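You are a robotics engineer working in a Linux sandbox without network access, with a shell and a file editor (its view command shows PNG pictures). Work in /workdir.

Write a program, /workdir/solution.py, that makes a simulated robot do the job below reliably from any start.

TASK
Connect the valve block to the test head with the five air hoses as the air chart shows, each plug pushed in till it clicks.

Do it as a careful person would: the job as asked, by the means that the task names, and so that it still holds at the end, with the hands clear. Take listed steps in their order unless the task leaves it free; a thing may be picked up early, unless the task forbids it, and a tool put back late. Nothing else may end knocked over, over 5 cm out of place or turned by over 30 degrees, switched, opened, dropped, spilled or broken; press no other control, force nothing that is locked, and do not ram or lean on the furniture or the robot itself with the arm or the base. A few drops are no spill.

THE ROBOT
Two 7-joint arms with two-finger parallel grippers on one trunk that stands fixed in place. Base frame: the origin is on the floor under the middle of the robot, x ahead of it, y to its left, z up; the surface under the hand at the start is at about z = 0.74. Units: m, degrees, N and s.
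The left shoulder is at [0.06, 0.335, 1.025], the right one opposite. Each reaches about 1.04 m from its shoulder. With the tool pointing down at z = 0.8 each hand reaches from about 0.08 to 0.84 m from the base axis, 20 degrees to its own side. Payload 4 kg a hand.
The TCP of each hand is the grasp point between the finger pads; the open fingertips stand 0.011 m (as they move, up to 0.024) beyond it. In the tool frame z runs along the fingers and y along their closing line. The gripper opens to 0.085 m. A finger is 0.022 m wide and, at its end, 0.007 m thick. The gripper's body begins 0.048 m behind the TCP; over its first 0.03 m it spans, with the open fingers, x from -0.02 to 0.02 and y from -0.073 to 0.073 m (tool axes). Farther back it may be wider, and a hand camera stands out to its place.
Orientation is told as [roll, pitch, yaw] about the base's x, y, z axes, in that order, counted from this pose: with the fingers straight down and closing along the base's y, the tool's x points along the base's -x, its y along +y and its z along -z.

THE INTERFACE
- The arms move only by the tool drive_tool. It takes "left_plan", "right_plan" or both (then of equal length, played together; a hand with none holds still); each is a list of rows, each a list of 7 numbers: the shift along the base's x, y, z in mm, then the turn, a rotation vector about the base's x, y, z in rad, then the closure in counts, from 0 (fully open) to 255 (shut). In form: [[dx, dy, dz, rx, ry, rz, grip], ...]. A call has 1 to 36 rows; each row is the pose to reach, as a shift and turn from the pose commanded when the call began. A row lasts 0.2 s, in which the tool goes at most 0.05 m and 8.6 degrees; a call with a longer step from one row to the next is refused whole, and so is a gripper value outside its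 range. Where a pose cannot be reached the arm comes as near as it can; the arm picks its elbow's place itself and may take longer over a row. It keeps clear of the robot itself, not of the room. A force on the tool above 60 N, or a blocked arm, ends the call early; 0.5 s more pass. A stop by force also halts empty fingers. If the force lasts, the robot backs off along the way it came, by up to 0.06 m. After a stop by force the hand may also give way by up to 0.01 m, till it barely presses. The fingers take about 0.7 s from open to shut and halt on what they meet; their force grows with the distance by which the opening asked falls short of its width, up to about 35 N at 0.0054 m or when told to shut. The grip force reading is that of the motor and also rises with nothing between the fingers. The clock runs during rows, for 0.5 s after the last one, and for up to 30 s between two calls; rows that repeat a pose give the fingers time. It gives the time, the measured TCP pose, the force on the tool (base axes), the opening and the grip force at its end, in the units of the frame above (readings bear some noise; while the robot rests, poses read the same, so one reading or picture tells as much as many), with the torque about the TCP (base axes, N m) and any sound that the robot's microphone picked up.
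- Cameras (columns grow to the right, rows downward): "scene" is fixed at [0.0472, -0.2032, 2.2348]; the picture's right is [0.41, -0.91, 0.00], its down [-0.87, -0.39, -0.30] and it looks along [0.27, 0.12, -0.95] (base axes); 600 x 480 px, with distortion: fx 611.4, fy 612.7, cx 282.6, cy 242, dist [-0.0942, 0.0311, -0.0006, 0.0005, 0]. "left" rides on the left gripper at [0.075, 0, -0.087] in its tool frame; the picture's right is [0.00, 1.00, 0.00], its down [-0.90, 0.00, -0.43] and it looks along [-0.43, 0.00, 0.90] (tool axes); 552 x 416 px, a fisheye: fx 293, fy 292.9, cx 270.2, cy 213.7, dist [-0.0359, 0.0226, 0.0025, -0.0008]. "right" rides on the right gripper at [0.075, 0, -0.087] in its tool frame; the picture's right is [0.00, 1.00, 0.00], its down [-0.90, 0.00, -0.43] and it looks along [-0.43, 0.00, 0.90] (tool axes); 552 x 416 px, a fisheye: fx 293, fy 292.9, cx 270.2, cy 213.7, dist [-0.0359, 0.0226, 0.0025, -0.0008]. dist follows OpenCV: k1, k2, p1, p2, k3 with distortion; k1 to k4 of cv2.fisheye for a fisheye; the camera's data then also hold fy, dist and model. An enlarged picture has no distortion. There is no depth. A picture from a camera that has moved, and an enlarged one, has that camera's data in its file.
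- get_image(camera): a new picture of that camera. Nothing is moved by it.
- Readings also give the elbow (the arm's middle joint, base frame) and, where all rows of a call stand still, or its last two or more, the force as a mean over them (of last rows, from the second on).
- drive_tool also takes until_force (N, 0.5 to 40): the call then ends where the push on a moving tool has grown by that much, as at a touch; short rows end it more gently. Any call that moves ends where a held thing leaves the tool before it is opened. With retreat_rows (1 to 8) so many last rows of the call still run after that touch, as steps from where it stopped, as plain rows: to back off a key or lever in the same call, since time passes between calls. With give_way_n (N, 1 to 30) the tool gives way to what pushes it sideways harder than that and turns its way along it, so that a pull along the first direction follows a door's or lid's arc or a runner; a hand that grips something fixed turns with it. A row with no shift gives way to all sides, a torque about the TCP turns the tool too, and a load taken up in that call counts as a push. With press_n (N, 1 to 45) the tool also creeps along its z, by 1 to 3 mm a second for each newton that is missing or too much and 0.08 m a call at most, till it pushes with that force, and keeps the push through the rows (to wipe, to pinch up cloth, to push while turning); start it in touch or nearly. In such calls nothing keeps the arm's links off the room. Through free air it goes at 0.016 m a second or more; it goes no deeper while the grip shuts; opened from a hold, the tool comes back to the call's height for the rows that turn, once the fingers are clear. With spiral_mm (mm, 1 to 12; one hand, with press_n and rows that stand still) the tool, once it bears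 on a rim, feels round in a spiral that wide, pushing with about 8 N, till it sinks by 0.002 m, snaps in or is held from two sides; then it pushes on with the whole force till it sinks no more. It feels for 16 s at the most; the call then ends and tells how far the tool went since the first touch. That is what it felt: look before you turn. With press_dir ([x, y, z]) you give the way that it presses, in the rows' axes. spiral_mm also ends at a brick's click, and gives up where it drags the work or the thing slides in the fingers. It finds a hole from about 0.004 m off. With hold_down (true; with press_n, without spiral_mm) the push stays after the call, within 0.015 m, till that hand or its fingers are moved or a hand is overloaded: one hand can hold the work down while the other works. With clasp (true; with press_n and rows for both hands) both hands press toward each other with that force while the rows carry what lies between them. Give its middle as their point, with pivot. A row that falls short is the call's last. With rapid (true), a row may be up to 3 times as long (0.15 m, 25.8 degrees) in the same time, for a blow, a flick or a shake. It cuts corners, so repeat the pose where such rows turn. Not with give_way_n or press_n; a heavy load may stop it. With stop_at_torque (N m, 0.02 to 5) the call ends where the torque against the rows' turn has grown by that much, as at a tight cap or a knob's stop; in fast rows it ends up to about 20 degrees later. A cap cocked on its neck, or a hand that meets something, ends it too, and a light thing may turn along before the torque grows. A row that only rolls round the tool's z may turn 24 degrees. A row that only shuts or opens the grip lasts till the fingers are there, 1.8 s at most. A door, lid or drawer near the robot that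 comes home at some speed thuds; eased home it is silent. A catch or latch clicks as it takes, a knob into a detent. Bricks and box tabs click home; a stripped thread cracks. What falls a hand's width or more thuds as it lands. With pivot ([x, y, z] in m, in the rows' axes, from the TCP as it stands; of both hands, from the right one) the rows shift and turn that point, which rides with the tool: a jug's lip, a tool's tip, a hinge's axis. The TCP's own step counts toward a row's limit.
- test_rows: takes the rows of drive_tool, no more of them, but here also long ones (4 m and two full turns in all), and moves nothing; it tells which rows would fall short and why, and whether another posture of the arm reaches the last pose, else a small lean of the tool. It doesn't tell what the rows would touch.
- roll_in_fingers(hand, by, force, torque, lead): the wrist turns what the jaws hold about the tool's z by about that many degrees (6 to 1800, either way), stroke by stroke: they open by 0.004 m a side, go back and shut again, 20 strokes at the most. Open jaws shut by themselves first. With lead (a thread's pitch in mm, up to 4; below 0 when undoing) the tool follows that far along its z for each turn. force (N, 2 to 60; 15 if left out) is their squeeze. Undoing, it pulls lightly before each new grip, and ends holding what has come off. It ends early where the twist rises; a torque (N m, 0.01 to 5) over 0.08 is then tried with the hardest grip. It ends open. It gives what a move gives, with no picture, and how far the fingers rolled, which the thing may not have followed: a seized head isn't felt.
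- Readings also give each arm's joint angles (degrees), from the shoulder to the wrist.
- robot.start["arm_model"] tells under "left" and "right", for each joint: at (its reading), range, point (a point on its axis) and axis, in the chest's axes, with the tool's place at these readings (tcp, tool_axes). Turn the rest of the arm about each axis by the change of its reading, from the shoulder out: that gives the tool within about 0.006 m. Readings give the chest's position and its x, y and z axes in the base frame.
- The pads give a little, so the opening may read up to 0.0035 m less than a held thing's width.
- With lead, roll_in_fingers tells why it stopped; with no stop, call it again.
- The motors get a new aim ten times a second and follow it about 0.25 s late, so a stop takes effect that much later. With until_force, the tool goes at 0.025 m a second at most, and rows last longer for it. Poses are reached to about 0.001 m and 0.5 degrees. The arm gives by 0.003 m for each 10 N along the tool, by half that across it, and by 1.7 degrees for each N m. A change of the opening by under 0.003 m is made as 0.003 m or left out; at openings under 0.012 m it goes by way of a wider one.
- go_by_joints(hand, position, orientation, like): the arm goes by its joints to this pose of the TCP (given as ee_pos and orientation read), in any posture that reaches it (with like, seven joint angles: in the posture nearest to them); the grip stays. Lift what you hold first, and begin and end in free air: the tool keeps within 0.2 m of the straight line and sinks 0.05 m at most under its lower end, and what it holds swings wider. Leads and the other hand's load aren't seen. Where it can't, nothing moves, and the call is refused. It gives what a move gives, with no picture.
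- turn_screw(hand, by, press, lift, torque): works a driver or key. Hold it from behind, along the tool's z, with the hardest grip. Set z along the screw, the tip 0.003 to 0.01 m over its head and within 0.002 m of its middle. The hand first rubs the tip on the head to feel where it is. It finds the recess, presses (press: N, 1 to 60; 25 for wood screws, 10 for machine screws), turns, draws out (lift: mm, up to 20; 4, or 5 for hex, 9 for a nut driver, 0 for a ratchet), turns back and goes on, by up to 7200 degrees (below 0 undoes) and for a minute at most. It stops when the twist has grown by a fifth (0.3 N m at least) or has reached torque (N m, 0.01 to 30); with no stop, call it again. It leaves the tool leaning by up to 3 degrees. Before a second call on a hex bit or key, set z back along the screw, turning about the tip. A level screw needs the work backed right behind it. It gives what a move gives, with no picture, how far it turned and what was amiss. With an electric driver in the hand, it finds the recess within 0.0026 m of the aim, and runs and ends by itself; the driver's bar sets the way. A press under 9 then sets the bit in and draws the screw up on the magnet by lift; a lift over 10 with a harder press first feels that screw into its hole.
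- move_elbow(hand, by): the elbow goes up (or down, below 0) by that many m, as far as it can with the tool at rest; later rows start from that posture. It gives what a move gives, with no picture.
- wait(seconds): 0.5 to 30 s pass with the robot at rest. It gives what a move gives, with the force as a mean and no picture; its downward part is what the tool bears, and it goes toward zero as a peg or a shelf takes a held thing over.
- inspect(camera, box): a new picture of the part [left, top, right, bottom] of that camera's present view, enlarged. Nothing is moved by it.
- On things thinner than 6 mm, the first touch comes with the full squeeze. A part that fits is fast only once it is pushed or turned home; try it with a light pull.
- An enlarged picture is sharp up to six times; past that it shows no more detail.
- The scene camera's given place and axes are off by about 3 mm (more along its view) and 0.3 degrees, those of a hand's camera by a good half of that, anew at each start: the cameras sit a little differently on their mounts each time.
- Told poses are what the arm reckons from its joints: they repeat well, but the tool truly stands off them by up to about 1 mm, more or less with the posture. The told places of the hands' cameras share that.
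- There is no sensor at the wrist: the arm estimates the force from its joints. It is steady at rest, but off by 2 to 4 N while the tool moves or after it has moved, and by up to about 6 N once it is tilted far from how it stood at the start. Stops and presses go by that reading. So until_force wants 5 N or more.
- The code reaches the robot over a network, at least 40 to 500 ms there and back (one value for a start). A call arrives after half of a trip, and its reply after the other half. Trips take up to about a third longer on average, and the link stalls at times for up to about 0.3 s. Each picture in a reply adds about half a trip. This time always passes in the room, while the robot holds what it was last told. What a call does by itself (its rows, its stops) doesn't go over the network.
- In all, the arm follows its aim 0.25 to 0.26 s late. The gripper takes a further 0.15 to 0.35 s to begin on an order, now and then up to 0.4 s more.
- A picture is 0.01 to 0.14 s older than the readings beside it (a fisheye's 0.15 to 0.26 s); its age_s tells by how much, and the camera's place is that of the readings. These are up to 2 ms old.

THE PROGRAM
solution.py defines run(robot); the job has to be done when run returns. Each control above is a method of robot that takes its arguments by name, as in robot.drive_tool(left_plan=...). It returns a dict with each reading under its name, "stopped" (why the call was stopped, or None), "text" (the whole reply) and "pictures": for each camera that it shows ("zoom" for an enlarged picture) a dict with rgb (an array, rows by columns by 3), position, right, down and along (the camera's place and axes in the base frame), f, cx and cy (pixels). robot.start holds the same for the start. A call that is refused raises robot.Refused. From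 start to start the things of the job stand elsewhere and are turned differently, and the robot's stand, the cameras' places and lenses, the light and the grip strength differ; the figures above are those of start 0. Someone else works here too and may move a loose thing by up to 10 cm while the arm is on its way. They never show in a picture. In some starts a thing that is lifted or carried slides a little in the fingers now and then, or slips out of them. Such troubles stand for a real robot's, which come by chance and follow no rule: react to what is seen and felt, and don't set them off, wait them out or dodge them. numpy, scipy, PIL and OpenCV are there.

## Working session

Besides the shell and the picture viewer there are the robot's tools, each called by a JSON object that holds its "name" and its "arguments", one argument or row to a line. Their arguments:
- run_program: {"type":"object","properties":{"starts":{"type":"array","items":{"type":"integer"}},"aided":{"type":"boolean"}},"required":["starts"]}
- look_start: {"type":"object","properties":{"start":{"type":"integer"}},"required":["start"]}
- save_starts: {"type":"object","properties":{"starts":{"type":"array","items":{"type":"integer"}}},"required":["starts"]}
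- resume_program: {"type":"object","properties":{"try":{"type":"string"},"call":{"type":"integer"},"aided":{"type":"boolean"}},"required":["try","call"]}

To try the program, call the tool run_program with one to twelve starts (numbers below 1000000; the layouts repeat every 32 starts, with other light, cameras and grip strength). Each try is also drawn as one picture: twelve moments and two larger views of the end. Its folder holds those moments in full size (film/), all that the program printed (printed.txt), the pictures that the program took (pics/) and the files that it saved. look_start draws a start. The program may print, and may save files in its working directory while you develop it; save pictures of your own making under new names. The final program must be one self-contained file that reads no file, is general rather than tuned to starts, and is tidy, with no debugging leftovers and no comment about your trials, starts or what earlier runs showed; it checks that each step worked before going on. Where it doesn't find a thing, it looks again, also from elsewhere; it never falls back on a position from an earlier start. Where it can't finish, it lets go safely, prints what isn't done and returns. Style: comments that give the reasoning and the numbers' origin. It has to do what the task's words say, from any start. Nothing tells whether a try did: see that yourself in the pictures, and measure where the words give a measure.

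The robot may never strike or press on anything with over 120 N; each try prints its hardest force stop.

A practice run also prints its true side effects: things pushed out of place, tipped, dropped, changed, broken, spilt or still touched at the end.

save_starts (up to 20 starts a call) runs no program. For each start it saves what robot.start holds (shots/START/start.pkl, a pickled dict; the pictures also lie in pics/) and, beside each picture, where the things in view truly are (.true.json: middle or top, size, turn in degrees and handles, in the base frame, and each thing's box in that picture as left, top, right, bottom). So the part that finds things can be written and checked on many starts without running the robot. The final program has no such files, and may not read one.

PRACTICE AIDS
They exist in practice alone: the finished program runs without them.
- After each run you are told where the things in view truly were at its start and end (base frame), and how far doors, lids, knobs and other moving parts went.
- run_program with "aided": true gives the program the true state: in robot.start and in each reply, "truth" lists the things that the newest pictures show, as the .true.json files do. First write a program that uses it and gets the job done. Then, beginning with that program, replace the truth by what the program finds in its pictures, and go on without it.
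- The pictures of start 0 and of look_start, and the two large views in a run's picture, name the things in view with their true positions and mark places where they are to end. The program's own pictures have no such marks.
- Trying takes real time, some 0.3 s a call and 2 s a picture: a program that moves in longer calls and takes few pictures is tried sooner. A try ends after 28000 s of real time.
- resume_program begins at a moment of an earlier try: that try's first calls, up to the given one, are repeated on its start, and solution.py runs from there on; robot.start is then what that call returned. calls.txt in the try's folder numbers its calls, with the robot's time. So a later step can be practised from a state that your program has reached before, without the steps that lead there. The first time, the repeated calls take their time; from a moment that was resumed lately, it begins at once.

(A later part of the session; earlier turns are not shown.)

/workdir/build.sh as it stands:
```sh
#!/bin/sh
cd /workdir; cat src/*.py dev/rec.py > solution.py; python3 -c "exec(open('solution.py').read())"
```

```bash
cd /workdir && cat src/30_map.py src/40_plan.py
```

```text
# ======================================================================== the hoses on the bench

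def colour_maps(rgb, bench):
    """For each hose colour, how surely (0 to 1) each pixel has it, given the bench's colour."""
    rgb = rgb / bench
    hue, chroma = hue_and_chroma(rgb, 0.12)             # hoses 0.5 to 0.8, the bench below 0.1
    # The limits lie about half way between bench and hose, so that blur doesn't widen a hose.
    limits = {"red": 0.42, "yellow": 0.38, "green": 0.28, "blue": 0.35}
    maps = {name: ramp(chroma, 0.6 * half, 1.4 * half) * ramp(hue_gap(hue, name), 32, 18)
            for name, half in limits.items()}
    maps["white"] = ramp(rgb.min(-1), 1.08, 1.3) * ramp(chroma, 0.3, 0.2)
    return {name: m.astype(np.float32) for name, m in maps.items()}


def bench_colour(rgb, usable, window):
    """The bare bench's colour at each pixel: medians over a window wider than hoses and plugs."""
    typical = np.median(rgb[usable], 0)
    level = np.where(usable, (rgb / typical).mean(-1), 1.0)
    shrink = max(1, window // 15)
    small = np.clip(128 * level[::shrink, ::shrink], 0, 255).astype(np.uint8)
    smooth = cv2.GaussianBlur(cv2.medianBlur(small, 15).astype(np.float32), (0, 0), 1) / 128
    # Shadows must not make the lit bench beside them look white.
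    return np.maximum(cv2.resize(smooth, level.shape[::-1]), 0.9)[..., None] * typical


def arc_lengths(curve):
    return np.r_[0, np.cumsum(np.linalg.norm(np.diff(curve, axis=0), axis=1))]


class Plug:
    """A plug's place: the point on its axis where it is gripped, and where its tip points."""

    def __init__(self, point, yaw, pitch=0.0, score=1.0):
        self.point, self.yaw, self.pitch, self.score = np.array(point, float), float(yaw), float(pitch), score
        self.axis = heading(yaw, pitch)

    def at(self, from_tip):
        return self.point + np.multiply.outer(GRIP_AT - np.asarray(from_tip), self.axis)


class Hose:
    """A hose on the map: its curve, and at each end of that the loose plug or None."""

    def __init__(self, colour, curve, plugs):
        self.colour, self.curve, self.plugs = colour, curve, plugs


class BenchMap:
    """The bench from above, put together from the hand cameras' wide pictures."""

    STEP = 0.0015

    def __init__(self, views, rows, bench_z, seated, connected):
        self.z = bench_z + 0.006                        # between a hose's top and a plug's axis
        self.middle = np.mean([row.middle for row in rows.values()], 0)
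        self.origin = self.middle[:2] - [0.39, 0.63]
        cells = np.indices((int(0.51 / self.STEP), int(1.26 / self.STEP))).transpose(1, 2, 0)
        self.points = self.place(cells)
        self.maps = {name: np.zeros(cells.shape[:2], np.float32) for name in COLOURS}
        self.clutter = np.zeros(cells.shape[:2], bool)
        nearest = np.full(cells.shape[:2], np.inf)
        ahead = self.points[..., 0] - self.middle[0]
        # Connected hoses slope down from the ports, so they are mapped on such a slope as well.
        slope = self.points + np.interp(-ahead, [0.04, 0.24], [PORT_HEIGHT - 0.006, 0.0])[..., None] * UP
        self.hanging = np.zeros(cells.shape[:2], bool)
        for view in views:
            free = self.clear_sight(view, rows, bench_z, seated)
            usable = view.sample(self.points, free) > 0.99
            rgb = view.sample(self.points)
            bench = bench_colour(rgb, usable & (ahead > -0.3), int(0.06 / self.STEP))
            maps = colour_maps(rgb, bench)
            # Wide patches that aren't bench (the chart, the bin) are no hoses.
            odd = (sum(maps.values()) > 0.4) | ((rgb / np.median(bench, (0, 1))).mean(-1) > 1.35)
            disc = cv2.getStructuringElement(cv2.MORPH_ELLIPSE, (21, 21))
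            wide = cv2.morphologyEx((odd & usable & (ahead > 0)).astype(np.uint8), cv2.MORPH_OPEN, disc)
            wide = cv2.dilate(wide, disc) > 0
            distance = np.linalg.norm(self.points - view.position, axis=-1)
            better = usable & (distance < nearest)
            nearest[better] = distance[better]
            self.clutter[better] = wide[better]
            for name in COLOURS:
                self.maps[name][better] = (maps[name] * ~wide)[better]
            raised = colour_maps(view.sample(slope), bench)
            hanging = sum(raised[name] for name in connected) * (view.sample(slope, free) > 0.99) > 0.5
            self.hanging[better] = (hanging & (abs(slope[..., 1] - self.middle[1]) < 0.28) & (abs(ahead + 0.15) < 0.13))[better]
        self.seen = np.isfinite(nearest)

    def place(self, cells):
        flat = self.origin + np.asarray(cells) * self.STEP
        return np.concatenate([flat, np.full_like(flat[..., :1], self.z)], -1)

    def cell(self, points):
        cells = np.rint((np.asarray(points)[..., :2] - self.origin) / self.STEP).astype(int)
        return tuple(np.moveaxis(np.clip(cells, 0, np.array(self.clutter.shape) - 1), -1, 0))

    def clear_sight(self, view, rows, bench_z, seated):
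        """The pixels that aren't taken by the open fingers, the fixtures or seated plugs."""
        height, width = view.rgb.shape[:2]
        v, u = np.indices((height, width))
        free = (np.hypot(u - view.centre[0], v - view.centre[1]) < 280) & (v > 1) & (u > 1) & (u < width - 2)
        aside, below = abs(u - view.centre[0]), v - view.centre[1]
        free &= (below < 24) | ((aside < 72) & (below < 125)) | (aside > 145 + 1.3 * (below - 24))
        free = free.astype(np.uint8)
        low, high = PORT_HEIGHT - COUPLER_RADIUS, PORT_HEIGHT + COUPLER_RADIUS
        for hand, row in rows.items():
            boxes = [(0.0, near, far, half, 0.0, top) for near, far, half, top in row.boxes]
            boxes += [((2 - port) * PORT_PITCH, -0.036 if (hand, port) in seated else 0.0, COUPLER_LENGTH,
                       COUPLER_RADIUS, low, high) for port in range(5)]
            for aside, near, far, half, foot, top in boxes:
                corners = [row.middle + a * row.inward + b * row.leftward + (bench_z + c - row.middle[2]) * UP
                           for a in (near - 0.002, far) for b in aside + np.linspace(-half, half, 7)
                           for c in (foot, top)]
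                cv2.fillConvexPoly(free, cv2.convexHull(np.rint(view.project(corners)).astype(np.int32)), 0)
        return free.astype(np.float32)

    def others(self, colour):
        return np.max([m for name, m in self.maps.items() if name != colour], 0)

    def plug_candidates(self, colour):
        """Places where this colour has a sleeve's shape: a wide end on a thin line."""
        own = self.maps[colour]
        others = np.max([m for name, m in self.maps.items() if name not in (colour, "white")], 0)
        # A sleeve fills more of a 14 mm square than a hose does; try only the fullest places.
        mass = cv2.blur(own, (9, 9))
        cells = np.argwhere((mass > 0.4) & (mass > 0.8 * ndimage.maximum_filter(mass, 13)))
        cells = cells[np.argsort(-mass[tuple(cells.T)])[:1500]]
        points, yaws = self.place(cells), np.radians(np.arange(0, 360, 7.5))

        def mean(image, start, end, inner, outer, sides=(-1, 1)):
            along, across = np.meshgrid(GRIP_AT - np.arange(start, end, 0.003), np.outer(sides, [inner, outer]))
            shifts = np.multiply.outer(np.exp(1j * yaws), (along + 1j * across).ravel())
            return image[self.cell(points[:, None, None, :2] + np.stack([shifts.real, shifts.imag], -1))].mean(-1)

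        score = (np.minimum(*[mean(own, HEX_END + 0.002, SLEEVE_END, 0.004, 0.006, [side]) for side in (-1, 1)])
                 - 0.6 * mean(own, HEX_END, PLUG_END, 0.011, 0.014)
                 - 0.6 * mean(own, PLUG_END + 0.002, PLUG_END + 0.016, 0.0055, 0.008)
                 + 0.4 * mean(np.maximum(own, 0.5 * others), PLUG_END, PLUG_END + 0.025, 0.0, 0.001) - 0.4)
        # Ahead of the sleeve the colour ends; but steel may shine white.
        if colour == "white":
            score -= 0.5 * mean(own, 0.0, NIPPLE_END, 0.0045, 0.007) + 0.3 * mean(own, -0.012, -0.002, 0.0, 0.002)
        else:
            score -= 0.5 * mean(own, 0.007, HEX_END - 0.002, 0.002, 0.006)
        plugs = []
        for i in np.argsort(-score.max(1, initial=-1)):
            if score[i].max() < 0.15 or len(plugs) == 5:
                break
            if all(np.linalg.norm((points[i] - plug.point)[:2]) > 0.018 for plug in plugs):
                plugs.append(Plug(points[i] + 0.002 * UP, yaws[score[i].argmax()], score=score[i].max()))
        return plugs

    def trace(self, colour, port=None):
        """The hose of this colour with those of its loose plugs that show; None if it isn't seen.

        It is the cheapest path over its own colour from plug to plug. Other hoses and unseen
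        cells may hide it, so they cost less than bare bench. If one end sits in a port, the curve
        ends there.
        """
        own = self.maps[colour]
        support = np.maximum(cv2.GaussianBlur(own, (0, 0), 1.0), 0.3 * np.maximum(self.others(colour), ~self.seen))
        cost = 1 / (0.02 + support[::2, ::2] ** 2)
        index = np.arange(cost.size).reshape(cost.shape)
        pairs = [(index[:, 1:], index[:, :-1], 1.0), (index[1:], index[:-1], 1.0),
                 (index[1:, 1:], index[:-1, :-1], 1.414), (index[1:, :-1], index[:-1, 1:], 1.414)]
        a, b = (np.concatenate([pair[k].ravel() for pair in pairs]) for k in (0, 1))
        length = np.concatenate([np.full(pair[0].size, pair[2]) for pair in pairs])
        graph = sparse.csr_matrix((length * (cost.flat[a] + cost.flat[b]) / 2, (a, b)), (cost.size,) * 2)

        def node(point):
            return index[tuple(c // 2 for c in self.cell(point))]

        def curve_to(end, before):
            nodes = [end]
            while before[nodes[-1]] >= 0:
                nodes.append(before[nodes[-1]])
            curve = self.place(2 * np.column_stack(np.unravel_index(nodes[::-1], cost.shape)))
            return np.vstack([curve[:1], ndimage.gaussian_filter1d(curve, 2, axis=0, mode="nearest")[1:-1], curve[-1:]])

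        def leaves(plug, curve):
            return ramp(-unit(curve[min(8, len(curve) - 1)] - curve[0]) @ plug.axis, 0.0, 0.7)

        def far_ends(costs):
            """Some places on the colour, the farthest that it leads to first."""
            reached = np.flatnonzero((costs < 700) & (own[::2, ::2].ravel() > 0.6))
            return reached[np.argsort(-costs[reached])][::max(1, len(reached) // 12)]

        def paths_from(start):
            return csgraph.dijkstra(graph, False, start, True, limit=1500)

        plugs = self.plug_candidates(colour)
        starts = [(node(plug.at(PLUG_END)), plug, plugs[k + 1:]) for k, plug in enumerate(plugs)]
        if port is not None:
            # Seen from the robot's side, the raised hose behind a seated plug lies over this cell.
            starts = [(node(port - [0.02, 0, 0]), None, plugs)]
        elif not plugs or plugs[0].score < 0.6:
            parts, _ = ndimage.label(own[::2, ::2] > 0.6, np.ones((3, 3)))
            if parts.any():
                inside = np.flatnonzero(parts == 1 + np.bincount(parts.ravel())[1:].argmax())[0]
                starts.append((far_ends(paths_from(inside)[0])[0], None, []))
        best, best_score = None, 0.0
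        for start, plug, partners in starts:
            costs, before = paths_from(start)
            for end, other in [(node(p.at(PLUG_END)), p) for p in partners] + [(e, None) for e in far_ends(costs)]:
                curve = curve_to(end, before)
                if len(curve) < 15:
                    continue
                excess = abs(arc_lengths(curve)[-1] - HOSE_LENGTH)
                gaps = np.mean(support[self.cell(curve)] < 0.2) * len(curve) * 2 * self.STEP
                score = 0.5 - (10 if port is None else 4) * gaps + (plug.score * leaves(plug, curve) if plug else 0)
                if other is None:
                    score -= excess
                else:
                    score += other.score * leaves(other, curve[::-1]) - 10 * max(excess - (0.025 if plug else 0.06), 0)
                if score > best_score:
                    best, best_score = Hose(colour, curve, [plug, other]), score
        return best if best is None or port is None else Hose(colour, best.curve[::-1], best.plugs[::-1])

    def lies_under(self, lower, upper):
        """Whether the first hose's colour gives way to the second's where their curves meet."""
        def with_plugs(hose):
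            return np.vstack([hose.curve] + [p.at(np.arange(HEX_END, PLUG_END, 0.003)) for p in hose.plugs if p])

        a, b = with_plugs(lower), with_plugs(upper)
        gaps = np.linalg.norm(a[:, None, :2] - b[:, :2], axis=-1)
        if gaps.min() > 0.0035:
            return False
        hidden = 1 - self.maps[lower.colour][self.cell(a[gaps.min(1) < 0.008])]
        whole = 1 - self.maps[upper.colour][self.cell(b[gaps.min(0) < 0.008])]
        return hidden.sum() > whole.sum() + 0.5


# ======================================================================== where the hands may grip

GRIP_OPENING = 0.024                            # 4 mm to spare on each side of a sleeve
HOSE_OPENING = 0.017
PAD_HALF, FINGER_THICKNESS = 0.011, 0.007
# The nearly shut gripper in slices: height above the fingertips, reach toward the plug's tip,
# reach toward the hose (where the camera stands out), half width.
SLICES = [(0.0, 0.011, 0.011, 0.019), (0.03, 0.011, 0.011, 0.021), (0.041, 0.02, 0.02, 0.033),
          (0.051, 0.02, 0.02, 0.043), (0.072, 0.02, 0.02, 0.06), (0.093, 0.02, 0.02, 0.066),
          (0.099, -0.055, 0.098, 0.023), (0.112, 0.038, 0.038, 0.04), (0.16, 0.047, 0.1, 0.05), (0.22, 0.05, 0.05, 0.05)]
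GRIPPER = np.array([[a, b, height] for height, ahead, behind, half in SLICES
                    for a in (ahead, -behind) for b in (-half, 0.0, half)])
# The bench that is free for laying plugs down, from the middle between the two rows of ports.
FRONT_LIMIT, SIDE_LIMIT = -0.285, 0.56


def placed(shape, points, yaws):
    """A shape given as (ahead, leftward[, up]), set at each of the points with each one's yaw."""
    flat = np.multiply.outer(np.exp(1j * np.asarray(yaws)), shape[:, 0] + 1j * shape[:, 1])
    up = shape[:, 2] if shape.shape[1] > 2 else 0.0
    return np.asarray(points)[..., None, :] + np.stack([flat.real, flat.imag, 0 * flat.real + up], -1)


def fixture_gap(rows, seated, points):
    """Distance of points from the fixtures, their couplers and the seated plugs."""
    gap = np.inf
    for hand, row in rows.items():
        local = row.local(points)
        boxes = [(near, far, 0.0, half, -PORT_HEIGHT, top - PORT_HEIGHT) for near, far, half, top in row.boxes]
        boxes += [(0.0, COUPLER_LENGTH, 0.0, 2 * PORT_PITCH + COUPLER_RADIUS, -COUPLER_RADIUS, COUPLER_RADIUS)]
        boxes += [(-0.045, 0.0, (2 - port) * PORT_PITCH, SLEEVE_RADIUS, -SLEEVE_RADIUS, SLEEVE_RADIUS)
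                  for side, port in seated if side == hand]
        for near, far, aside, half, low, high in boxes:
            outside = np.maximum([near, aside - half, low] - local, local - [far, aside + half, high])
            gap = np.minimum(gap, np.linalg.norm(np.maximum(outside, 0), axis=-1))
    return gap


def wrist_room(hand, points, yaws, lean):
    """How far the wrist stays outside the elbow's limit with the fingertips at these points."""
    up = placed(np.array([[0.0, -np.sin(lean), np.cos(lean)]]), np.zeros(3), yaws)[..., 0, :]
    return np.linalg.norm(points + (FINGERTIP + WRIST) * up - SHOULDER * [1, SIDE[hand], 1], axis=-1) - NEAREST


def least_lean(hand, point, yaw):
    """The roll about a plug's axis that lets the hand reach it close to its shoulder; None if none does."""
    leans = np.radians(sorted(range(-13, 14), key=abs))
    return next((lean for lean in leans if wrist_room(hand, point, yaw, lean) > 0), None)


def hanging_curve(first, second):
    """About where a hose lies once it joins these two ports: a Bezier loop of its length."""
    t = np.linspace(0, 1, 150)[:, None]
    a, b = (port - [PLUG_END - NIPPLE_END, 0, 0] for port in (first, second))

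    def loop(depth):
        return a + (b - a) * t * t * (3 - 2 * t) - 3 * t * (1 - t) * [depth, 0, 0]

    return loop(min(np.arange(0.05, 0.35, 0.005), key=lambda d: abs(arc_lengths(loop(d))[-1] - HOSE_LENGTH)))


Shift = namedtuple("Shift", "cost hand point yaw move turn opening")


class Layout:
    """One survey of the bench, and what the hands can do there."""

    def __init__(self, bench, rows, chart, seated):
        self.bench, self.rows, self.seated = bench, rows, seated
        self.floor = bench.z - 0.006
        self.loops = {colour: hanging_curve(*(rows[hand].ports[ports[hand]] for hand in HANDS))
                      for colour, ports in chart.items()}
        self.hoses, self.ends, self.unseen = {}, {}, []
        for colour, ports in chart.items():
            free = [hand for hand in HANDS if (hand, ports[hand]) not in seated]
            fixed = [rows[hand].ports[ports[hand]] for hand in HANDS if hand not in free]
            hose = bench.trace(colour, fixed[0] if fixed else None) if free else None
            if hose is None:
                self.unseen += [colour] if free else []
                continue
            # Which end of the curve each hand has to plug in; a seated end is the curve's last.
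            if fixed:
                self.ends[colour] = {free[0]: 0}
            else:
                left = int(hose.curve[-1, 1] > hose.curve[0, 1])
                self.ends[colour] = {"left": left, "right": 1 - left}
            self.hoses[colour] = hose
        loose = [*self.hoses, *self.unseen]
        self.room = {colour: self.distances(bench.hanging | (sum(bench.maps[c] for c in loose if c != colour) > 0.5))
                     for colour in self.hoses}
        self.hanging_room, self.clutter_room = self.distances(bench.hanging), self.distances(bench.clutter)

    def distances(self, taken):
        """Each cell's distance from those that are taken, or from the map's far edge."""
        return ndimage.distance_transform_edt(np.pad(~taken[:-1], ((0, 1), (0, 0)))) * self.bench.STEP

    def finger_room(self, colour, points, yaws, opening, own_radius):
        """Least distance of the other hoses from where the fingers come down and close."""
        outer = opening / 2 + FINGER_THICKNESS
        across = np.linspace(own_radius + 0.002, outer, 4)
        shape = grid(np.linspace(-PAD_HALF, PAD_HALF, 5), np.r_[-across, across])
        distances = self.room[colour][self.bench.cell(placed(shape, points, yaws))]
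        # Below zero it counts how much of the footprint is taken, to tell bad from worse.
        return distances.min(-1) - 0.01 * np.mean(distances == 0, -1)

    def body_room(self, points, yaws):
        """Least distance of the gripper from fixtures and other bulky things when it grips there."""
        points = np.asarray(points) * [1, 1, 0] + self.floor * UP
        gap = fixture_gap(self.rows, self.seated, placed(GRIPPER, points, yaws)).min(-1)
        behind = self.bench.middle[0] + 0.02 - points[..., 0]       # chart and bin stand behind the ports
        return np.minimum(np.minimum(gap, behind), self.clutter_room[self.bench.cell(points)] - 0.05)

    @staticmethod
    def outward(hand, yaws):
        """Degrees by which that wrist must turn outward to get to these yaws."""
        return np.degrees(SIDE[hand] * Arms.wrist_yaw(hand, yaws))

    def can_take(self, colour, hand):
        """Whether that hand can grip its plug of this hose cleanly as it lies."""
        hose = self.hoses[colour]
        plug, other = (hose.plugs[k] for k in (self.ends[colour][hand], 1 - self.ends[colour][hand]))
        if plug is None or not -20 < self.outward(hand, plug.yaw) < 200 or self.body_room(plug.point, plug.yaw) < 0.004:
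            return False
        if least_lean(hand, plug.point * [1, 1, 0] + self.floor * UP, plug.yaw) is None:
            return False
        if other is not None and SIDE[hand] * (plug.point[1] - other.point[1]) < 0.27:     # room for both hands
            return False
        return self.finger_room(colour, plug.point, plug.yaw, GRIP_OPENING, SLEEVE_RADIUS) > 0.001

    def loop_gap(self, colours, points):
        """How far (in plan) points lie outside the loops that these hoses will make; below 0 inside."""
        points, gap = np.asarray(points)[..., :2], np.inf
        for loop in (self.loops[colour][::4, :2] for colour in colours):
            distances = np.linalg.norm(points[..., None, :] - loop, axis=-1)
            nearest = loop[distances.argmin(-1)]
            gap = np.minimum(gap, np.copysign(distances.min(-1), np.sum((points - nearest) * (nearest - loop.mean(0)), -1)))
        return gap

    def buried_by(self, colour):
        """The loose plugs, as (colour, hand), that this hose's loop would lie on or fence in."""
        return [(other, hand) for other, hose in self.hoses.items() for hand, end in self.ends[other].items()
                if other != colour and hose.plugs[end] and self.loop_gap([colour], hose.plugs[end].point) < 0.035]

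    def next_hose(self, setbacks):
        """The hose to see to now: one on top and ready to take, whose loop will bury no loose plug."""
        def cost(colour):
            hose, others = self.hoses[colour], [h for h in self.hoses.values() if h.colour != colour]
            covered = sum(self.bench.lies_under(hose, other) for other in others)
            blocked = sum(not self.can_take(colour, hand) for hand in self.ends[colour])
            buries = len(self.buried_by(colour))
            exposed = sum(self.loop_gap([h.colour for h in others], p.point) < 0.035 for p in hose.plugs if p)
            distance = self.bench.middle[0] - hose.curve[:, 0].mean()
            half_done = len(self.ends[colour]) == 1
            return 6 * covered + 2 * blocked + 2 * buries - exposed + 8 * distance - 8 * half_done + setbacks[colour]

        return min(self.hoses, key=cost)

    def plan_shift(self, colour, hand, tried):
        """The best Shift that brings that hand's plug to a free place, or None.

        The hand takes the plug or the hose near it. The hose is stiff enough for the piece from
        there to the plug to follow as one, the more truly the shorter it is. Grips listed in
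        'tried' count as worse, so that a shift that didn't help isn't simply repeated.
        """
        hose, end = self.hoses[colour], self.ends[colour][hand]
        curve, plug = hose.curve[::1 - 2 * end], hose.plugs[end]
        run = arc_lengths(curve)
        is_seated = len(self.ends[colour]) == 1
        grips = [(plug.point, plug.yaw, 0.0)] if plug else []
        if plug is None:
            # The hidden plug lies straight on from where the hose is last seen.
            way = unit(curve[0] - curve[min(10, len(curve) - 1)])
            missing = np.clip(HOSE_LENGTH - run[-1] - 0.05 * is_seated, 0.0, 0.2) + PLUG_END - GRIP_AT
            plug = Plug(curve[0] + missing * way, np.arctan2(way[1], way[0]))
        lead = np.linalg.norm((plug.point - curve[0])[:2])
        for i in np.searchsorted(run, np.arange(0.02, min(0.3, run[-1] - 0.03), 0.01)):
            way = curve[max(i - 4, 0)] - curve[min(i + 4, len(curve) - 1)]
            grips.append((curve[i], np.arctan2(way[1], way[0]), lead + run[i]))

        choices = []
        for point, yaw, distance in grips:
            opening, radius = (HOSE_OPENING, HOSE_RADIUS) if distance else (GRIP_OPENING, SLEEVE_RADIUS)
            for turned in (yaw, yaw + np.pi):
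                # Leaning fingers stand too high on one side to get hold of a hose.
                lean = least_lean(hand, point * [1, 1, 0] + self.floor * UP, turned)
                if lean is None or (distance and lean):
                    continue
                if -20 < self.outward(hand, turned) < 285 and self.body_room(point, turned) > 0.004:
                    room = self.finger_room(colour, point, turned, opening, radius)
                    hidden = distance and self.bench.maps[colour][self.bench.cell(point)] < 0.5
                    cost = (0.6 * distance + 0.3 * ramp(room, 0.003, 0.0) + 100 * max(-room, 0) + 0.5 * hidden
                            + 0.05 * (turned != yaw) + 0.15 * sum(np.linalg.norm((point - p)[:2]) < 0.02 for p in tried))
                    choices.append((cost, point, turned, lean, distance, opening))
                    break

        moves = grid(np.arange(-0.15, 0.151, 0.015), np.arange(-0.18, 0.181, 0.02), [0.0], np.radians([-40, -20, 0, 20, 40]))
        later = [c for c in self.hoses if c != colour]
        # If the far end is close to the fixtures too, swinging this end well out lets it be gripped later.
        wedged = 2.0 * (curve[-1, 0] > self.bench.middle[0] - 0.05 and not is_seated)
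        best, best_cost = None, np.inf
        for cost, point, yaw, lean, distance, opening in sorted(choices, key=lambda c: c[0])[:10]:
            arm = (plug.point - point)[None, :2]
            grips_at, turns = point + moves[:, :3], moves[:, 3]
            plugs_at, plug_yaws = placed(arm, grips_at, turns)[:, 0], plug.yaw + turns
            doubt = 0.004 + 0.08 * distance             # how far the plug may land off
            span, rest = np.linalg.norm((grips_at - curve[-1])[:, :2], axis=1), lead + run[-1] - distance
            offset = plugs_at - self.bench.middle
            wrist = self.outward(hand, yaw) + SIDE[hand] * np.degrees(turns)
            costs = (cost + np.linalg.norm(moves[:, :2], axis=1) * 0.6 + 0.03 * abs(turns)
                     # Pulling drags the far plug along, pushing bows the hose out.
                     + 1.5 * np.maximum(span - rest, 0) + 0.5 * np.maximum(np.linalg.norm((point - curve[-1])[:2]) - span, 0)
                     + 0.6 * ramp(self.finger_room(colour, plugs_at, plug_yaws, GRIP_OPENING, SLEEVE_RADIUS), 0.004 + doubt, -0.003)
                     + 0.4 * ramp(self.loop_gap(later, plugs_at), 0.045 + doubt, 0.0)
                     + 0.3 * ramp(wrist_room(hand, plugs_at, plug_yaws, 0.0), 0.0, -0.05)
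                     + 0.01 * np.maximum(abs(self.outward(hand, plug_yaws) - 90) - 60, 0)
                     + wedged * np.maximum(offset[:, 0] + 0.16, 0)
                     + 4 * np.maximum(0.3 - SIDE[hand] * (plugs_at[:, 1] - curve[-1, 1]), 0) * (not is_seated)
                     + 10 * np.maximum(FRONT_LIMIT + doubt - offset[:, 0], 0) + 10 * np.maximum(abs(offset[:, 1]) - SIDE_LIMIT, 0))
            allowed = ((wrist > -20) & (wrist < 285) & (grips_at[:, 0] - self.bench.middle[0] > FRONT_LIMIT)
                       & (span < rest - 0.02 if is_seated else True) & (np.linalg.norm(moves[:, :2], axis=1) > 0.01))
            # Fingers that cross a connected hose drag it along and pull its plug out.
            clearance = min(0.018, self.hanging_room[self.bench.cell(point)] - 0.003)
            for share in np.linspace(0.05, 1.0, 20):
                on_way = point + share * moves[:, :3]
                allowed &= self.hanging_room[self.bench.cell(on_way)] > clearance
                allowed &= wrist_room(hand, on_way, yaw + share * turns, lean) > -0.002
            order = np.flatnonzero(allowed)[np.argsort(costs[allowed])[:600]]
            costs = costs[order] + 0.8 * ramp(self.body_room(plugs_at[order], plug_yaws[order]), 0.01 + doubt, 0.0)
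            for share in (0.2, 0.4, 0.6, 0.8, 1.0):
                on_way = point + share * moves[order, :3]
                costs[self.body_room(on_way, yaw + share * turns[order]) < 0.003] = np.inf
                trailing = placed(arm * [[0.5], [1.0]], on_way, share * turns[order]) + 0.01 * UP
                costs += 0.1 * (fixture_gap(self.rows, self.seated, trailing).min(-1) < 0.008)
            if len(order) and costs.min() < best_cost:
                k, best_cost = order[costs.argmin()], costs.min()
                best = Shift(best_cost, hand, point, yaw, moves[k, :3], turns[k], opening)
        return best
```

```bash
cd /workdir && cat src/35_plug.py; ./build.sh && echo built
```

```text
# ======================================================================== a plug from close by

def paint(view, colour):
    """How strongly each pixel has this colour. It mixes linearly, so its edges lie true."""
    rgb = cv2.GaussianBlur(view.rgb, (0, 0), 1.5) / view.balance
    hue, chroma = hue_and_chroma(rgb, 0.0001)
    strength = chroma * rgb.max(-1)
    if colour == "white":
        # The root lifts the white sleeve's dim sides above their shadow.
        return (10 * np.sqrt(np.maximum(rgb.min(-1) - strength, 0.75 * np.median(rgb)))).astype(np.float32)
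    return (strength * ramp(hue_gap(hue, colour), 45, 20)).astype(np.float32)


def plug_points(pose, shape):
    """Points given as (from the tip, leftward, up) on a plug with pose (x, y, z, yaw, pitch)."""
    yaw, pitch = pose[3:]
    axes = np.array([-heading(yaw, pitch), heading(yaw + np.pi / 2), heading(yaw, pitch + np.pi / 2)])
    return pose[:3] + (shape - [GRIP_AT, 0, 0]) @ axes


def sleeve_outline(view, pose, colour):
    """Points of the sleeve (plug frame) on its outline in this picture, and the outward normals."""
    turn = np.linspace(0, 2 * np.pi, 40, endpoint=False)
    shape = np.vstack([np.column_stack([np.full(40, s), r * np.cos(turn), r * np.sin(turn)]) for s, r in
                       ((HEX_END, 0.007), (HEX_END + 0.001, SLEEVE_RADIUS), (SLEEVE_END, SLEEVE_RADIUS),
                        (PLUG_END, TAPER_RADIUS))])
    pixels = view.project(plug_points(pose, shape))
    ring = cv2.convexHull(pixels.astype(np.float32), returnPoints=False).ravel()
    ring = np.r_[ring, ring[0]]
    run = arc_lengths(pixels[ring])
    at = (np.arange(100) + 0.5) / 100 * run[-1]
    points = np.column_stack([np.interp(at, run, shape[ring, k]) for k in range(3)])
    normals = unit(np.diff(pixels[ring], axis=0))[np.searchsorted(run, at) - 1] @ [[0, -1], [1, 0]]
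    normals *= np.sign(np.sum(normals * (view.project(plug_points(pose, points)) - pixels.mean(0))))
    # The colour goes on where the hose leaves the sleeve, and white goes on in the steel hex.
    keep = (points[:, 0] < SLEEVE_END + 0.001) | (abs(points[:, 1]) > HOSE_RADIUS + 0.0003)
    if colour == "white":
        keep &= points[:, 0] > HEX_END + 0.002
    return points[keep], normals[keep]


def fit_plug(views, colour, guess, spread, search):
    """Fits the sleeve's outline to enlarged pictures; the score is the share that lies on edges.

    spread tells how far (x, y, z, yaw, pitch) may be off the guess; search lists rough offsets to try.
    """
    images = [paint(view, colour) for view in views]
    start = np.r_[guess.point, guess.yaw, guess.pitch]
    scales = [view.focal[0] / np.linalg.norm(guess.point - view.position) for view in views]

    def across(k, pose, outline, steps):
        pixels = views[k].project(plug_points(pose, outline[0]))
        lines = (pixels[:, None] + scales[k] * steps[:, None] * outline[1][:, None]).astype(np.float32)
        return pixels, cv2.remap(images[k], lines[..., 0], lines[..., 1], cv2.INTER_LINEAR, None, cv2.BORDER_REPLICATE)

    outline = sleeve_outline(views[-1], start, colour)
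    steps = np.array([-0.003, -0.0015, 0.0015, 0.003])
    pose = max((start + offset for offset in search),
               key=lambda p: (across(-1, p, outline, steps)[1] @ [1, 1, -1, -1]).sum())
    for reach in (0.003, 0.002, 0.001, 0.001):
        steps, edges, total = np.arange(-reach, reach, 0.0001), [], 0
        for k, view in enumerate(views):
            outline = sleeve_outline(view, pose, colour)
            pixels, profiles = across(k, pose, outline, steps)
            fall = -ndimage.gaussian_filter1d(profiles, 2, order=1, mode="nearest")
            # A true edge loses a good part of the sleeve's colour within half a millimetre.
            contrast = np.median(across(k, pose, outline, np.array([-0.003, 0.003]))[1] @ [1, -1])
            found = fall.max(1) > max(0.02 * contrast, 0.4)
            # The sleeve's facets make edges too: take the outermost of the strong ones.
            strong = (fall > 0.5 * fall.max(1, keepdims=True)) & (fall == ndimage.maximum_filter1d(fall, 5))
            last = np.where(strong, steps, -1).max(1, keepdims=True)
            offsets = np.array([peak_at(line, steps) for line in (fall * (steps > last - 0.00025))[found]]).reshape(-1, 1)
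            edges.append((outline[0][found], outline[1][found], pixels[found] + scales[k] * offsets * outline[1][found]))
            total += len(found)

        def misses(p):
            return np.concatenate([np.sum((view.project(plug_points(p, points)) - pixels) * normals, 1) / scale
                                   for view, scale, (points, normals, pixels) in zip(views, scales, edges)])

        # Edge errors of 0.15 mm are usual, but neighbouring points share theirs; stray edges count less.
        pose = optimize.least_squares(lambda p: np.r_[np.arcsinh(misses(p) / 0.0003), (p - start) / spread], pose,
                                      x_scale=spread).x
    return Plug(pose[:3], *pose[3:], score=np.sum(abs(misses(pose)) < 0.0004) / total)


def grid(*ranges):
    return np.stack(np.meshgrid(*ranges, indexing="ij"), -1).reshape(-1, len(ranges))


def fit_lying_plug(views, colour, guess):
    """A plug on the bench, or on a hose there, up to 12 mm and 15 degrees off the guess."""
    shifts = np.arange(-0.012, 0.0121, 0.002)
    return fit_plug(views, colour, guess, np.array([0.01, 0.01, 0.0003, 0.3, 0.01]),
                    grid(shifts, shifts, [0.0], np.radians([-15, -7.5, 0, 7.5, 15]), [0.0]))


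def fit_seated_plug(view, colour, guess):
    """A plug in a port: it may stand out by up to its nipple's length, and has 2 degrees of play."""
    search = np.outer(np.arange(-NIPPLE_END, 0.002, 0.001), [*guess.axis, 0.0, 0.0])
    return fit_plug([view], colour, guess, np.array([0.01, 0.001, 0.0002, 0.04, 0.01]), search)
built
```

{"name": "run_program", "arguments": {
  "starts": [6,7,8,9,10,11],
  "aided": true
}}

```text
start 6: the program ran to its end; ended at 544 s after 252 calls; force stops 0; side effects: none; picture: runs/015_start6/film.png
truly, at the start (base frame, m): blue air hose middle [0.343, 0.045, 0.744]; blue hose plug middle [0.375, 0.328, 0.748], turned 173.0 degrees; blue hose plug middle [0.31, -0.238, 0.748], turned -6.0 degrees; red air hose middle [0.494, -0.134, 0.748]; red hose plug middle [0.555, 0.144, 0.748], turned 170.0 degrees; red hose plug middle [0.416, -0.408, 0.748], turned -17.0 degrees; green air hose middle [0.467, -0.17, 0.745]; green hose plug middle [0.416, 0.105, 0.748], turned 176.0 degrees; green hose plug middle [0.557, -0.438, 0.748], turned 15.0 degrees; yellow air hose middle [0.497, 0.039, 0.744]; yellow hose plug middle [0.452, 0.321, 0.748], turned -170.0 degrees; yellow hose plug middle [0.544, -0.242, 0.748], turned 7.0 degrees; white air hose middle [0.489, -0.074, 0.745]; white hose plug middle [0.483, 0.21, 0.748], turned 175.0 degrees; white hose plug middle [0.488, -0.358, 0.748], turned -6.0 degrees
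truly, at the end (base frame, m): blue air hose middle [0.432, -0.043, 0.771]; blue hose plug middle [0.57, 0.08, 0.792], turned 90.0 degrees; blue hose plug middle [0.57, -0.108, 0.792], turned 90.0 degrees; red air hose middle [0.446, -0.012, 0.765]; red hose plug middle [0.57, 0.152, 0.792], turned 91.0 degrees; red hose plug middle [0.57, -0.144, 0.792], turned 90.0 degrees; green air hose middle [0.429, -0.085, 0.767]; green hose plug middle [0.57, 0.008, 0.792], turned 89.0 degrees; green hose plug middle [0.57, -0.18, 0.792], turned 90.0 degrees; yellow air hose middle [0.447, -0.05, 0.764]; yellow hose plug middle [0.57, 0.116, 0.792], turned 91.0 degrees; yellow hose plug middle [0.57, -0.216, 0.792], turned 90.0 degrees; white air hose middle [0.445, -0.086, 0.768]; white hose plug middle [0.57, 0.044, 0.792], turned 90.0 degrees; white hose plug middle [0.57, -0.252, 0.792], turned 90.0 degrees; air chart middle [0.827, 0.226, 0.873], turned -93.0 degrees
Trying again: stopped in row 7 (left hand): the force on the tool changed by as much as was asked; the commanded pose now lies on the row's line, as far along as the tool got
All five hoses are connected as the chart shows.
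cpu 40.1

start 7: the program ran to its end; ended at 1061 s after 453 calls; force stops 0; side effects: none; picture: runs/015_start7/film.png
truly, at the start (base frame, m): blue air hose middle [0.366, 0.025, 0.744]; blue hose plug middle [0.361, 0.31, 0.748], turned -179.0 degrees; blue hose plug middle [0.371, -0.26, 0.748], turned 1.0 degrees; red air hose middle [0.413, 0.044, 0.744]; red hose plug middle [0.405, 0.329, 0.748], turned -178.0 degrees; red hose plug middle [0.421, -0.241, 0.748], turned 2.0 degrees; green air hose middle [0.577, 0.126, 0.744]; green hose plug middle [0.551, 0.41, 0.748], turned -175.0 degrees; green hose plug middle [0.601, -0.158, 0.748], turned 5.0 degrees; yellow air hose middle [0.538, -0.07, 0.745]; yellow hose plug middle [0.614, 0.205, 0.748], turned 162.0 degrees; yellow hose plug middle [0.484, -0.349, 0.748], turned -5.0 degrees; white air hose middle [0.507, 0.066, 0.745]; white hose plug middle [0.476, 0.347, 0.748], turned -177.0 degrees; white hose plug middle [0.6, -0.199, 0.748], turned 32.0 degrees
truly, at the end (base frame, m): blue air hose middle [0.479, 0.032, 0.764]; blue hose plug middle [0.62, 0.13, 0.792], turned 90.0 degrees; blue hose plug middle [0.62, -0.058, 0.792], turned 90.0 degrees; red air hose middle [0.489, 0.054, 0.77]; red hose plug middle [0.62, 0.202, 0.792], turned 90.0 degrees; red hose plug middle [0.62, -0.094, 0.792], turned 90.0 degrees; green air hose middle [0.48, -0.038, 0.767]; green hose plug middle [0.62, 0.058, 0.792], turned -165.0 degrees; green hose plug middle [0.62, -0.13, 0.792], turned 69.0 degrees; yellow air hose middle [0.438, -0.233, 0.745]; yellow hose plug middle [0.377, 0.037, 0.748], turned -172.0 degrees; yellow hose plug middle [0.601, -0.448, 0.748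], turned 54.0 degrees; white air hose middle [0.488, -0.052, 0.772]; white hose plug middle [0.62, 0.094, 0.792], turned 91.0 degrees; white hose plug middle [0.62, -0.202, 0.792], turned 92.0 degrees; air chart middle [0.833, 0.234, 0.873], turned -88.0 degrees
Trying again: stopped in row 9 (left hand): the held thing left the tool; the commanded pose is now the measured one
Trying again: the left fingers shut on 20.4 mm
Trying again: the red plug didn't click in
Trying again: stopped in row 21 (right hand): the force on the tool changed by as much as was asked; the commanded pose now lies on the row's line, as far along as the tool got
Trying again: the red plug didn't click in
Trying again: the red plug didn't click in
Trying again: stopped in row 5 (right hand): the force on the tool changed by as much as was asked; the commanded pose now lies on the row's line, as far along as the tool got
Trying again: stopped in row 7 (right hand): the force on the tool changed by as much as was asked; the commanded pose now lies on the row's line, as far along as the tool got
Not done: the yellow hose's left plug, the yellow hose's right plug
cpu 68.2

start 8: the program ran to its end; ended at 434 s after 205 calls; force stops 0; side effects: none; picture: runs/015_start8/film.png
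truly, at the start (base frame, m): blue air hose middle [0.348, -0.012, 0.745]; blue hose plug middle [0.372, 0.272, 0.748], turned 175.0 degrees; blue hose plug middle [0.315, -0.295, 0.748], turned -7.0 degrees; red air hose middle [0.335, -0.088, 0.744]; red hose plug middle [0.317, 0.196, 0.748], turned -178.0 degrees; red hose plug middle [0.351, -0.372, 0.748], turned -2.0 degrees; green air hose middle [0.48, -0.032, 0.744]; green hose plug middle [0.535, 0.248, 0.748], turned 169.0 degrees; green hose plug middle [0.425, -0.312, 0.748], turned -11.0 degrees; yellow air hose middle [0.559, -0.03, 0.744]; yellow hose plug middle [0.59, 0.253, 0.748], turned 174.0 degrees; yellow hose plug middle [0.527, -0.314, 0.748], turned -6.0 degrees; white air hose middle [0.485, -0.15, 0.744]; white hose plug middle [0.548, 0.128, 0.748], turned 167.0 degrees; white hose plug middle [0.421, -0.427, 0.748], turned -13.0 degrees; air chart middle [0.844, 0.165, 0.873], turned -86.0 degrees
truly, at the end (base frame, m): blue air hose middle [0.434, -0.095, 0.767]; blue hose plug middle [0.57, 0.03, 0.792], turned 90.0 degrees; blue hose plug middle [0.57, -0.158, 0.791], turned 91.0 degrees; red air hose middle [0.438, -0.045, 0.773]; red hose plug middle [0.57, 0.102, 0.792], turned 90.0 degrees; red hose plug middle [0.57, -0.194, 0.792], turned 90.0 degrees; green air hose middle [0.429, -0.136, 0.766]; green hose plug middle [0.57, -0.042, 0.792], turned 90.0 degrees; green hose plug middle [0.57, -0.23, 0.792], turned 90.0 degrees; yellow air hose middle [0.447, -0.101, 0.764]; yellow hose plug middle [0.57, 0.066, 0.792], turned 91.0 degrees; yellow hose plug middle [0.57, -0.266, 0.792], turned 90.0 degrees; white air hose middle [0.443, -0.139, 0.765]; white hose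 plug middle [0.57, -0.006, 0.792], turned 90.0 degrees; white hose plug middle [0.57, -0.302, 0.792], turned 90.0 degrees
Trying again: stopped in row 6 (left hand): the held thing left the tool; the commanded pose is now the measured one
Trying again: stopped in row 5 (right hand): the held thing left the tool; the commanded pose is now the measured one
All five hoses are connected as the chart shows.
cpu 23.7

start 9: the program ran to its end; ended at 326 s after 169 calls; force stops 0; side effects: none; picture: runs/015_start9/film.png
truly, at the start (base frame, m): blue air hose middle [0.314, 0.077, 0.746]; blue hose plug middle [0.352, 0.355, 0.748], turned -175.0 degrees; blue hose plug middle [0.235, -0.195, 0.748], turned -14.0 degrees; red air hose middle [0.287, 0.019, 0.744]; red hose plug middle [0.283, 0.302, 0.748], turned 172.0 degrees; red hose plug middle [0.294, -0.264, 0.748], turned -6.0 degrees; green air hose middle [0.426, -0.066, 0.744]; green hose plug middle [0.456, 0.215, 0.748], turned -177.0 degrees; green hose plug middle [0.388, -0.346, 0.748], turned 1.0 degrees; yellow air hose middle [0.5, 0.013, 0.744]; yellow hose plug middle [0.518, 0.297, 0.748], turned 176.0 degrees; yellow hose plug middle [0.482, -0.271, 0.748], turned -4.0 degrees; white air hose middle [0.399, 0.01, 0.745]; white hose plug middle [0.385, 0.294, 0.748], turned 176.0 degrees; white hose plug middle [0.446, -0.27, 0.748], turned 12.0 degrees; air chart middle [0.78, 0.334, 0.873], turned -103.0 degrees
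truly, at the end (base frame, m): blue air hose middle [0.379, 0.039, 0.767]; blue hose plug middle [0.52, 0.13, 0.792], turned 90.0 degrees; blue hose plug middle [0.52, -0.058, 0.792], turned 90.0 degrees; red air hose middle [0.269, 0.014, 0.744]; red hose plug middle [0.28, 0.298, 0.748], turned 171.0 degrees; red hose plug middle [0.293, -0.269, 0.748], turned 8.0 degrees; green air hose middle [0.381, -0.04, 0.768]; green hose plug middle [0.52, 0.058, 0.792], turned 90.0 degrees; green hose plug middle [0.52, -0.13, 0.792], turned 90.0 degrees; yellow air hose middle [0.397, -0.002, 0.765]; yellow hose plug middle [0.52, 0.166, 0.792], turned 90.0 degrees; yellow hose plug middle [0.52, -0.166, 0.792], turned 90.0 degrees; white air hose middle [0.39, -0.053, 0.766]; white hose plug middle [0.52, 0.094, 0.792], turned 90.0 degrees; white hose plug middle [0.52, -0.202, 0.792], turned 90.0 degrees
Trying again: the left hand fell short of [0.42 0.18 1.14]
Trying again: the left hand fell short of [0.42 0.18 1.14]
Trying again: the left hand fell short of [0.42 0.18 1.14]
Trying again: the left hand fell short of [0.42 0.18 1.14]
Trying again: the left hand fell short of [0.42 0.18 1.14]
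Trying again: the left hand fell short of [0.42 0.18 1.14]
Trying again: the left hand fell short of [0.42 0.18 1.14]
Trying again: the left hand fell short of [0.42 0.18 1.14]
Trying again: the left hand fell short of [0.42 0.18 1.14]
Trying again: the left hand fell short of [0.42 0.18 1.14]
Trying again: the left hand fell short of [0.42 0.18 1.14]
Trying again: the left hand fell short of [0.42 0.18 1.14]
Trying again: the left hand fell short of [0.42 0.18 1.14]
Trying again: the left hand fell short of [0.42 0.18 1.14]
Trying again: the left hand fell short of [0.42 0.18 1.14]
Trying again: the left hand fell short of [0.42 0.18 1.14]
Trying again: the left hand fell short of [0.42 0.18 1.14]
Trying again: the right hand fell short of [ 0.42 -0.3   1.14]
Trying again: the left hand fell short of [0.42 0.18 1.14]
Trying again: the left hand fell short of [0.42 0.18 1.14]
Trying again: the left hand fell short of [0.42 0.18 1.14]
The hands could not be drawn clear: the left hand fell short of [0.42 0.18 1.14]
Not done: the red hose's left plug, the red hose's right plug
cpu 9.4

start 10: the program ran to its end; ended at 810 s after 337 calls; force stops 0; side effects: none; picture: runs/015_start10/film.png
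truly, at the start (base frame, m): blue air hose middle [0.318, 0.041, 0.744]; blue hose plug middle [0.315, 0.326, 0.748], turned -180.0 degrees; blue hose plug middle [0.32, -0.244, 0.748], turned 0.0 degrees; red air hose middle [0.398, 0.107, 0.744]; red hose plug middle [0.426, 0.391, 0.748], turned 174.0 degrees; red hose plug middle [0.37, -0.177, 0.748], turned -6.0 degrees; green air hose middle [0.503, -0.102, 0.746]; green hose plug middle [0.563, 0.176, 0.748], turned 163.0 degrees; green hose plug middle [0.473, -0.384, 0.748], turned -4.0 degrees; yellow air hose middle [0.532, 0.109, 0.744]; yellow hose plug middle [0.525, 0.394, 0.748], turned -179.0 degrees; yellow hose plug middle [0.539, -0.176, 0.748], turned 1.0 degrees; white air hose middle [0.512, 0.038, 0.744]; white hose plug middle [0.51, 0.323, 0.748], turned 177.0 degrees; white hose plug middle [0.513, -0.246, 0.748], turned -1.0 degrees
truly, at the end (base frame, m): blue air hose middle [0.432, 0.007, 0.768]; blue hose plug middle [0.57, 0.13, 0.792], turned 90.0 degrees; blue hose plug middle [0.57, -0.058, 0.792], turned 90.0 degrees; red air hose middle [0.447, 0.036, 0.767]; red hose plug middle [0.57, 0.202, 0.792], turned -90.0 degrees; red hose plug middle [0.57, -0.094, 0.792], turned -87.0 degrees; green air hose middle [0.43, -0.038, 0.77]; green hose plug middle [0.57, 0.058, 0.792], turned 90.0 degrees; green hose plug middle [0.57, -0.13, 0.792], turned 90.0 degrees; yellow air hose middle [0.447, 0.002, 0.764]; yellow hose plug middle [0.57, 0.166, 0.792], turned 91.0 degrees; yellow hose plug middle [0.569, -0.166, 0.791], turned 90.0 degrees; white air hose middle [0.443, -0.038, 0.766]; white hose plug middle [0.57, 0.094, 0.792], turned 90.0 degrees; white hose plug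 middle [0.57, -0.202, 0.792], turned 90.0 degrees; air chart middle [0.818, 0.278, 0.873], turned -101.0 degrees
Trying again: stopped in row 2 (right hand): the force on the tool changed by as much as was asked; the commanded pose now lies on the row's line, as far along as the tool got
Trying again: stopped in row 2 (right hand): the force on the tool changed by as much as was asked; the commanded pose now lies on the row's line, as far along as the tool got
Trying again: the left fingers shut on 8.5 mm
Trying again: stopped in row 5 (left hand): the force on the tool changed by as much as was asked; the commanded pose now lies on the row's line, as far along as the tool got
Trying again: stopped in row 6 (left hand): the force on the tool changed by as much as was asked; the commanded pose now lies on the row's line, as far along as the tool got
Trying again: stopped in row 6 (left hand): the force on the tool changed by as much as was asked; the commanded pose now lies on the row's line, as far along as the tool got
Trying again: stopped in row 7 (left hand): the force on the tool changed by as much as was asked; the commanded pose now lies on the row's line, as far along as the tool got
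Trying again: stopped in row 7 (left hand): the force on the tool changed by as much as was asked; the commanded pose now lies on the row's line, as far along as the tool got
All five hoses are connected as the chart shows.
cpu 67.6

start 11: the program ran to its end; ended at 376 s after 179 calls; force stops 0; side effects: none; picture: runs/015_start11/film.png
truly, at the start (base frame, m): blue air hose middle [0.372, -0.19, 0.746]; blue hose plug middle [0.526, 0.027, 0.749], turned 122.0 degrees; blue hose plug middle [0.333, -0.462, 0.748], turned 1.0 degrees; red air hose middle [0.337, -0.061, 0.744]; red hose plug middle [0.309, 0.222, 0.748], turned -180.0 degrees; red hose plug middle [0.367, -0.345, 0.748], turned 4.0 degrees; green air hose middle [0.384, -0.174, 0.744]; green hose plug middle [0.395, 0.111, 0.748], turned 178.0 degrees; green hose plug middle [0.372, -0.459, 0.748], turned -2.0 degrees; yellow air hose middle [0.545, -0.077, 0.744]; yellow hose plug middle [0.571, 0.207, 0.748], turned 175.0 degrees; yellow hose plug middle [0.523, -0.361, 0.748], turned -4.0 degrees; white air hose middle [0.524, -0.174, 0.744]; white hose plug middle [0.549, 0.11, 0.748], turned 176.0 degrees; white hose plug middle [0.499, -0.458, 0.748], turned -4.0 degrees; air chart middle [0.795, 0.203, 0.873], turned -71.0 degrees
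truly, at the end (base frame, m): blue air hose middle [0.432, -0.137, 0.766]; blue hose plug middle [0.57, -0.02, 0.792], turned 90.0 degrees; blue hose plug middle [0.57, -0.208, 0.792], turned 90.0 degrees; red air hose middle [0.446, -0.123, 0.773]; red hose plug middle [0.57, 0.052, 0.792], turned 90.0 degrees; red hose plug middle [0.57, -0.244, 0.792], turned 90.0 degrees; green air hose middle [0.428, -0.185, 0.768]; green hose plug middle [0.57, -0.092, 0.792], turned 90.0 degrees; green hose plug middle [0.57, -0.28, 0.792], turned 90.0 degrees; yellow air hose middle [0.446, -0.152, 0.766]; yellow hose plug middle [0.57, 0.016, 0.792], turned 90.0 degrees; yellow hose plug middle [0.57, -0.316, 0.792], turned 90.0 degrees; white air hose middle [0.446, -0.181, 0.766]; white hose plug middle [0.57, -0.056, 0.792], turned 90.0 degrees; white hose plug middle [0.57, -0.352, 0.792], turned 90.0 degrees; air chart middle [0.795, 0.203, 0.873], turned -71.0 degrees
Trying again: stopped in row 7 (right hand): the force on the tool changed by as much as was asked; the commanded pose now lies on the row's line, as far along as the tool got
All five hoses are connected as the chart shows.
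cpu 22.3
```

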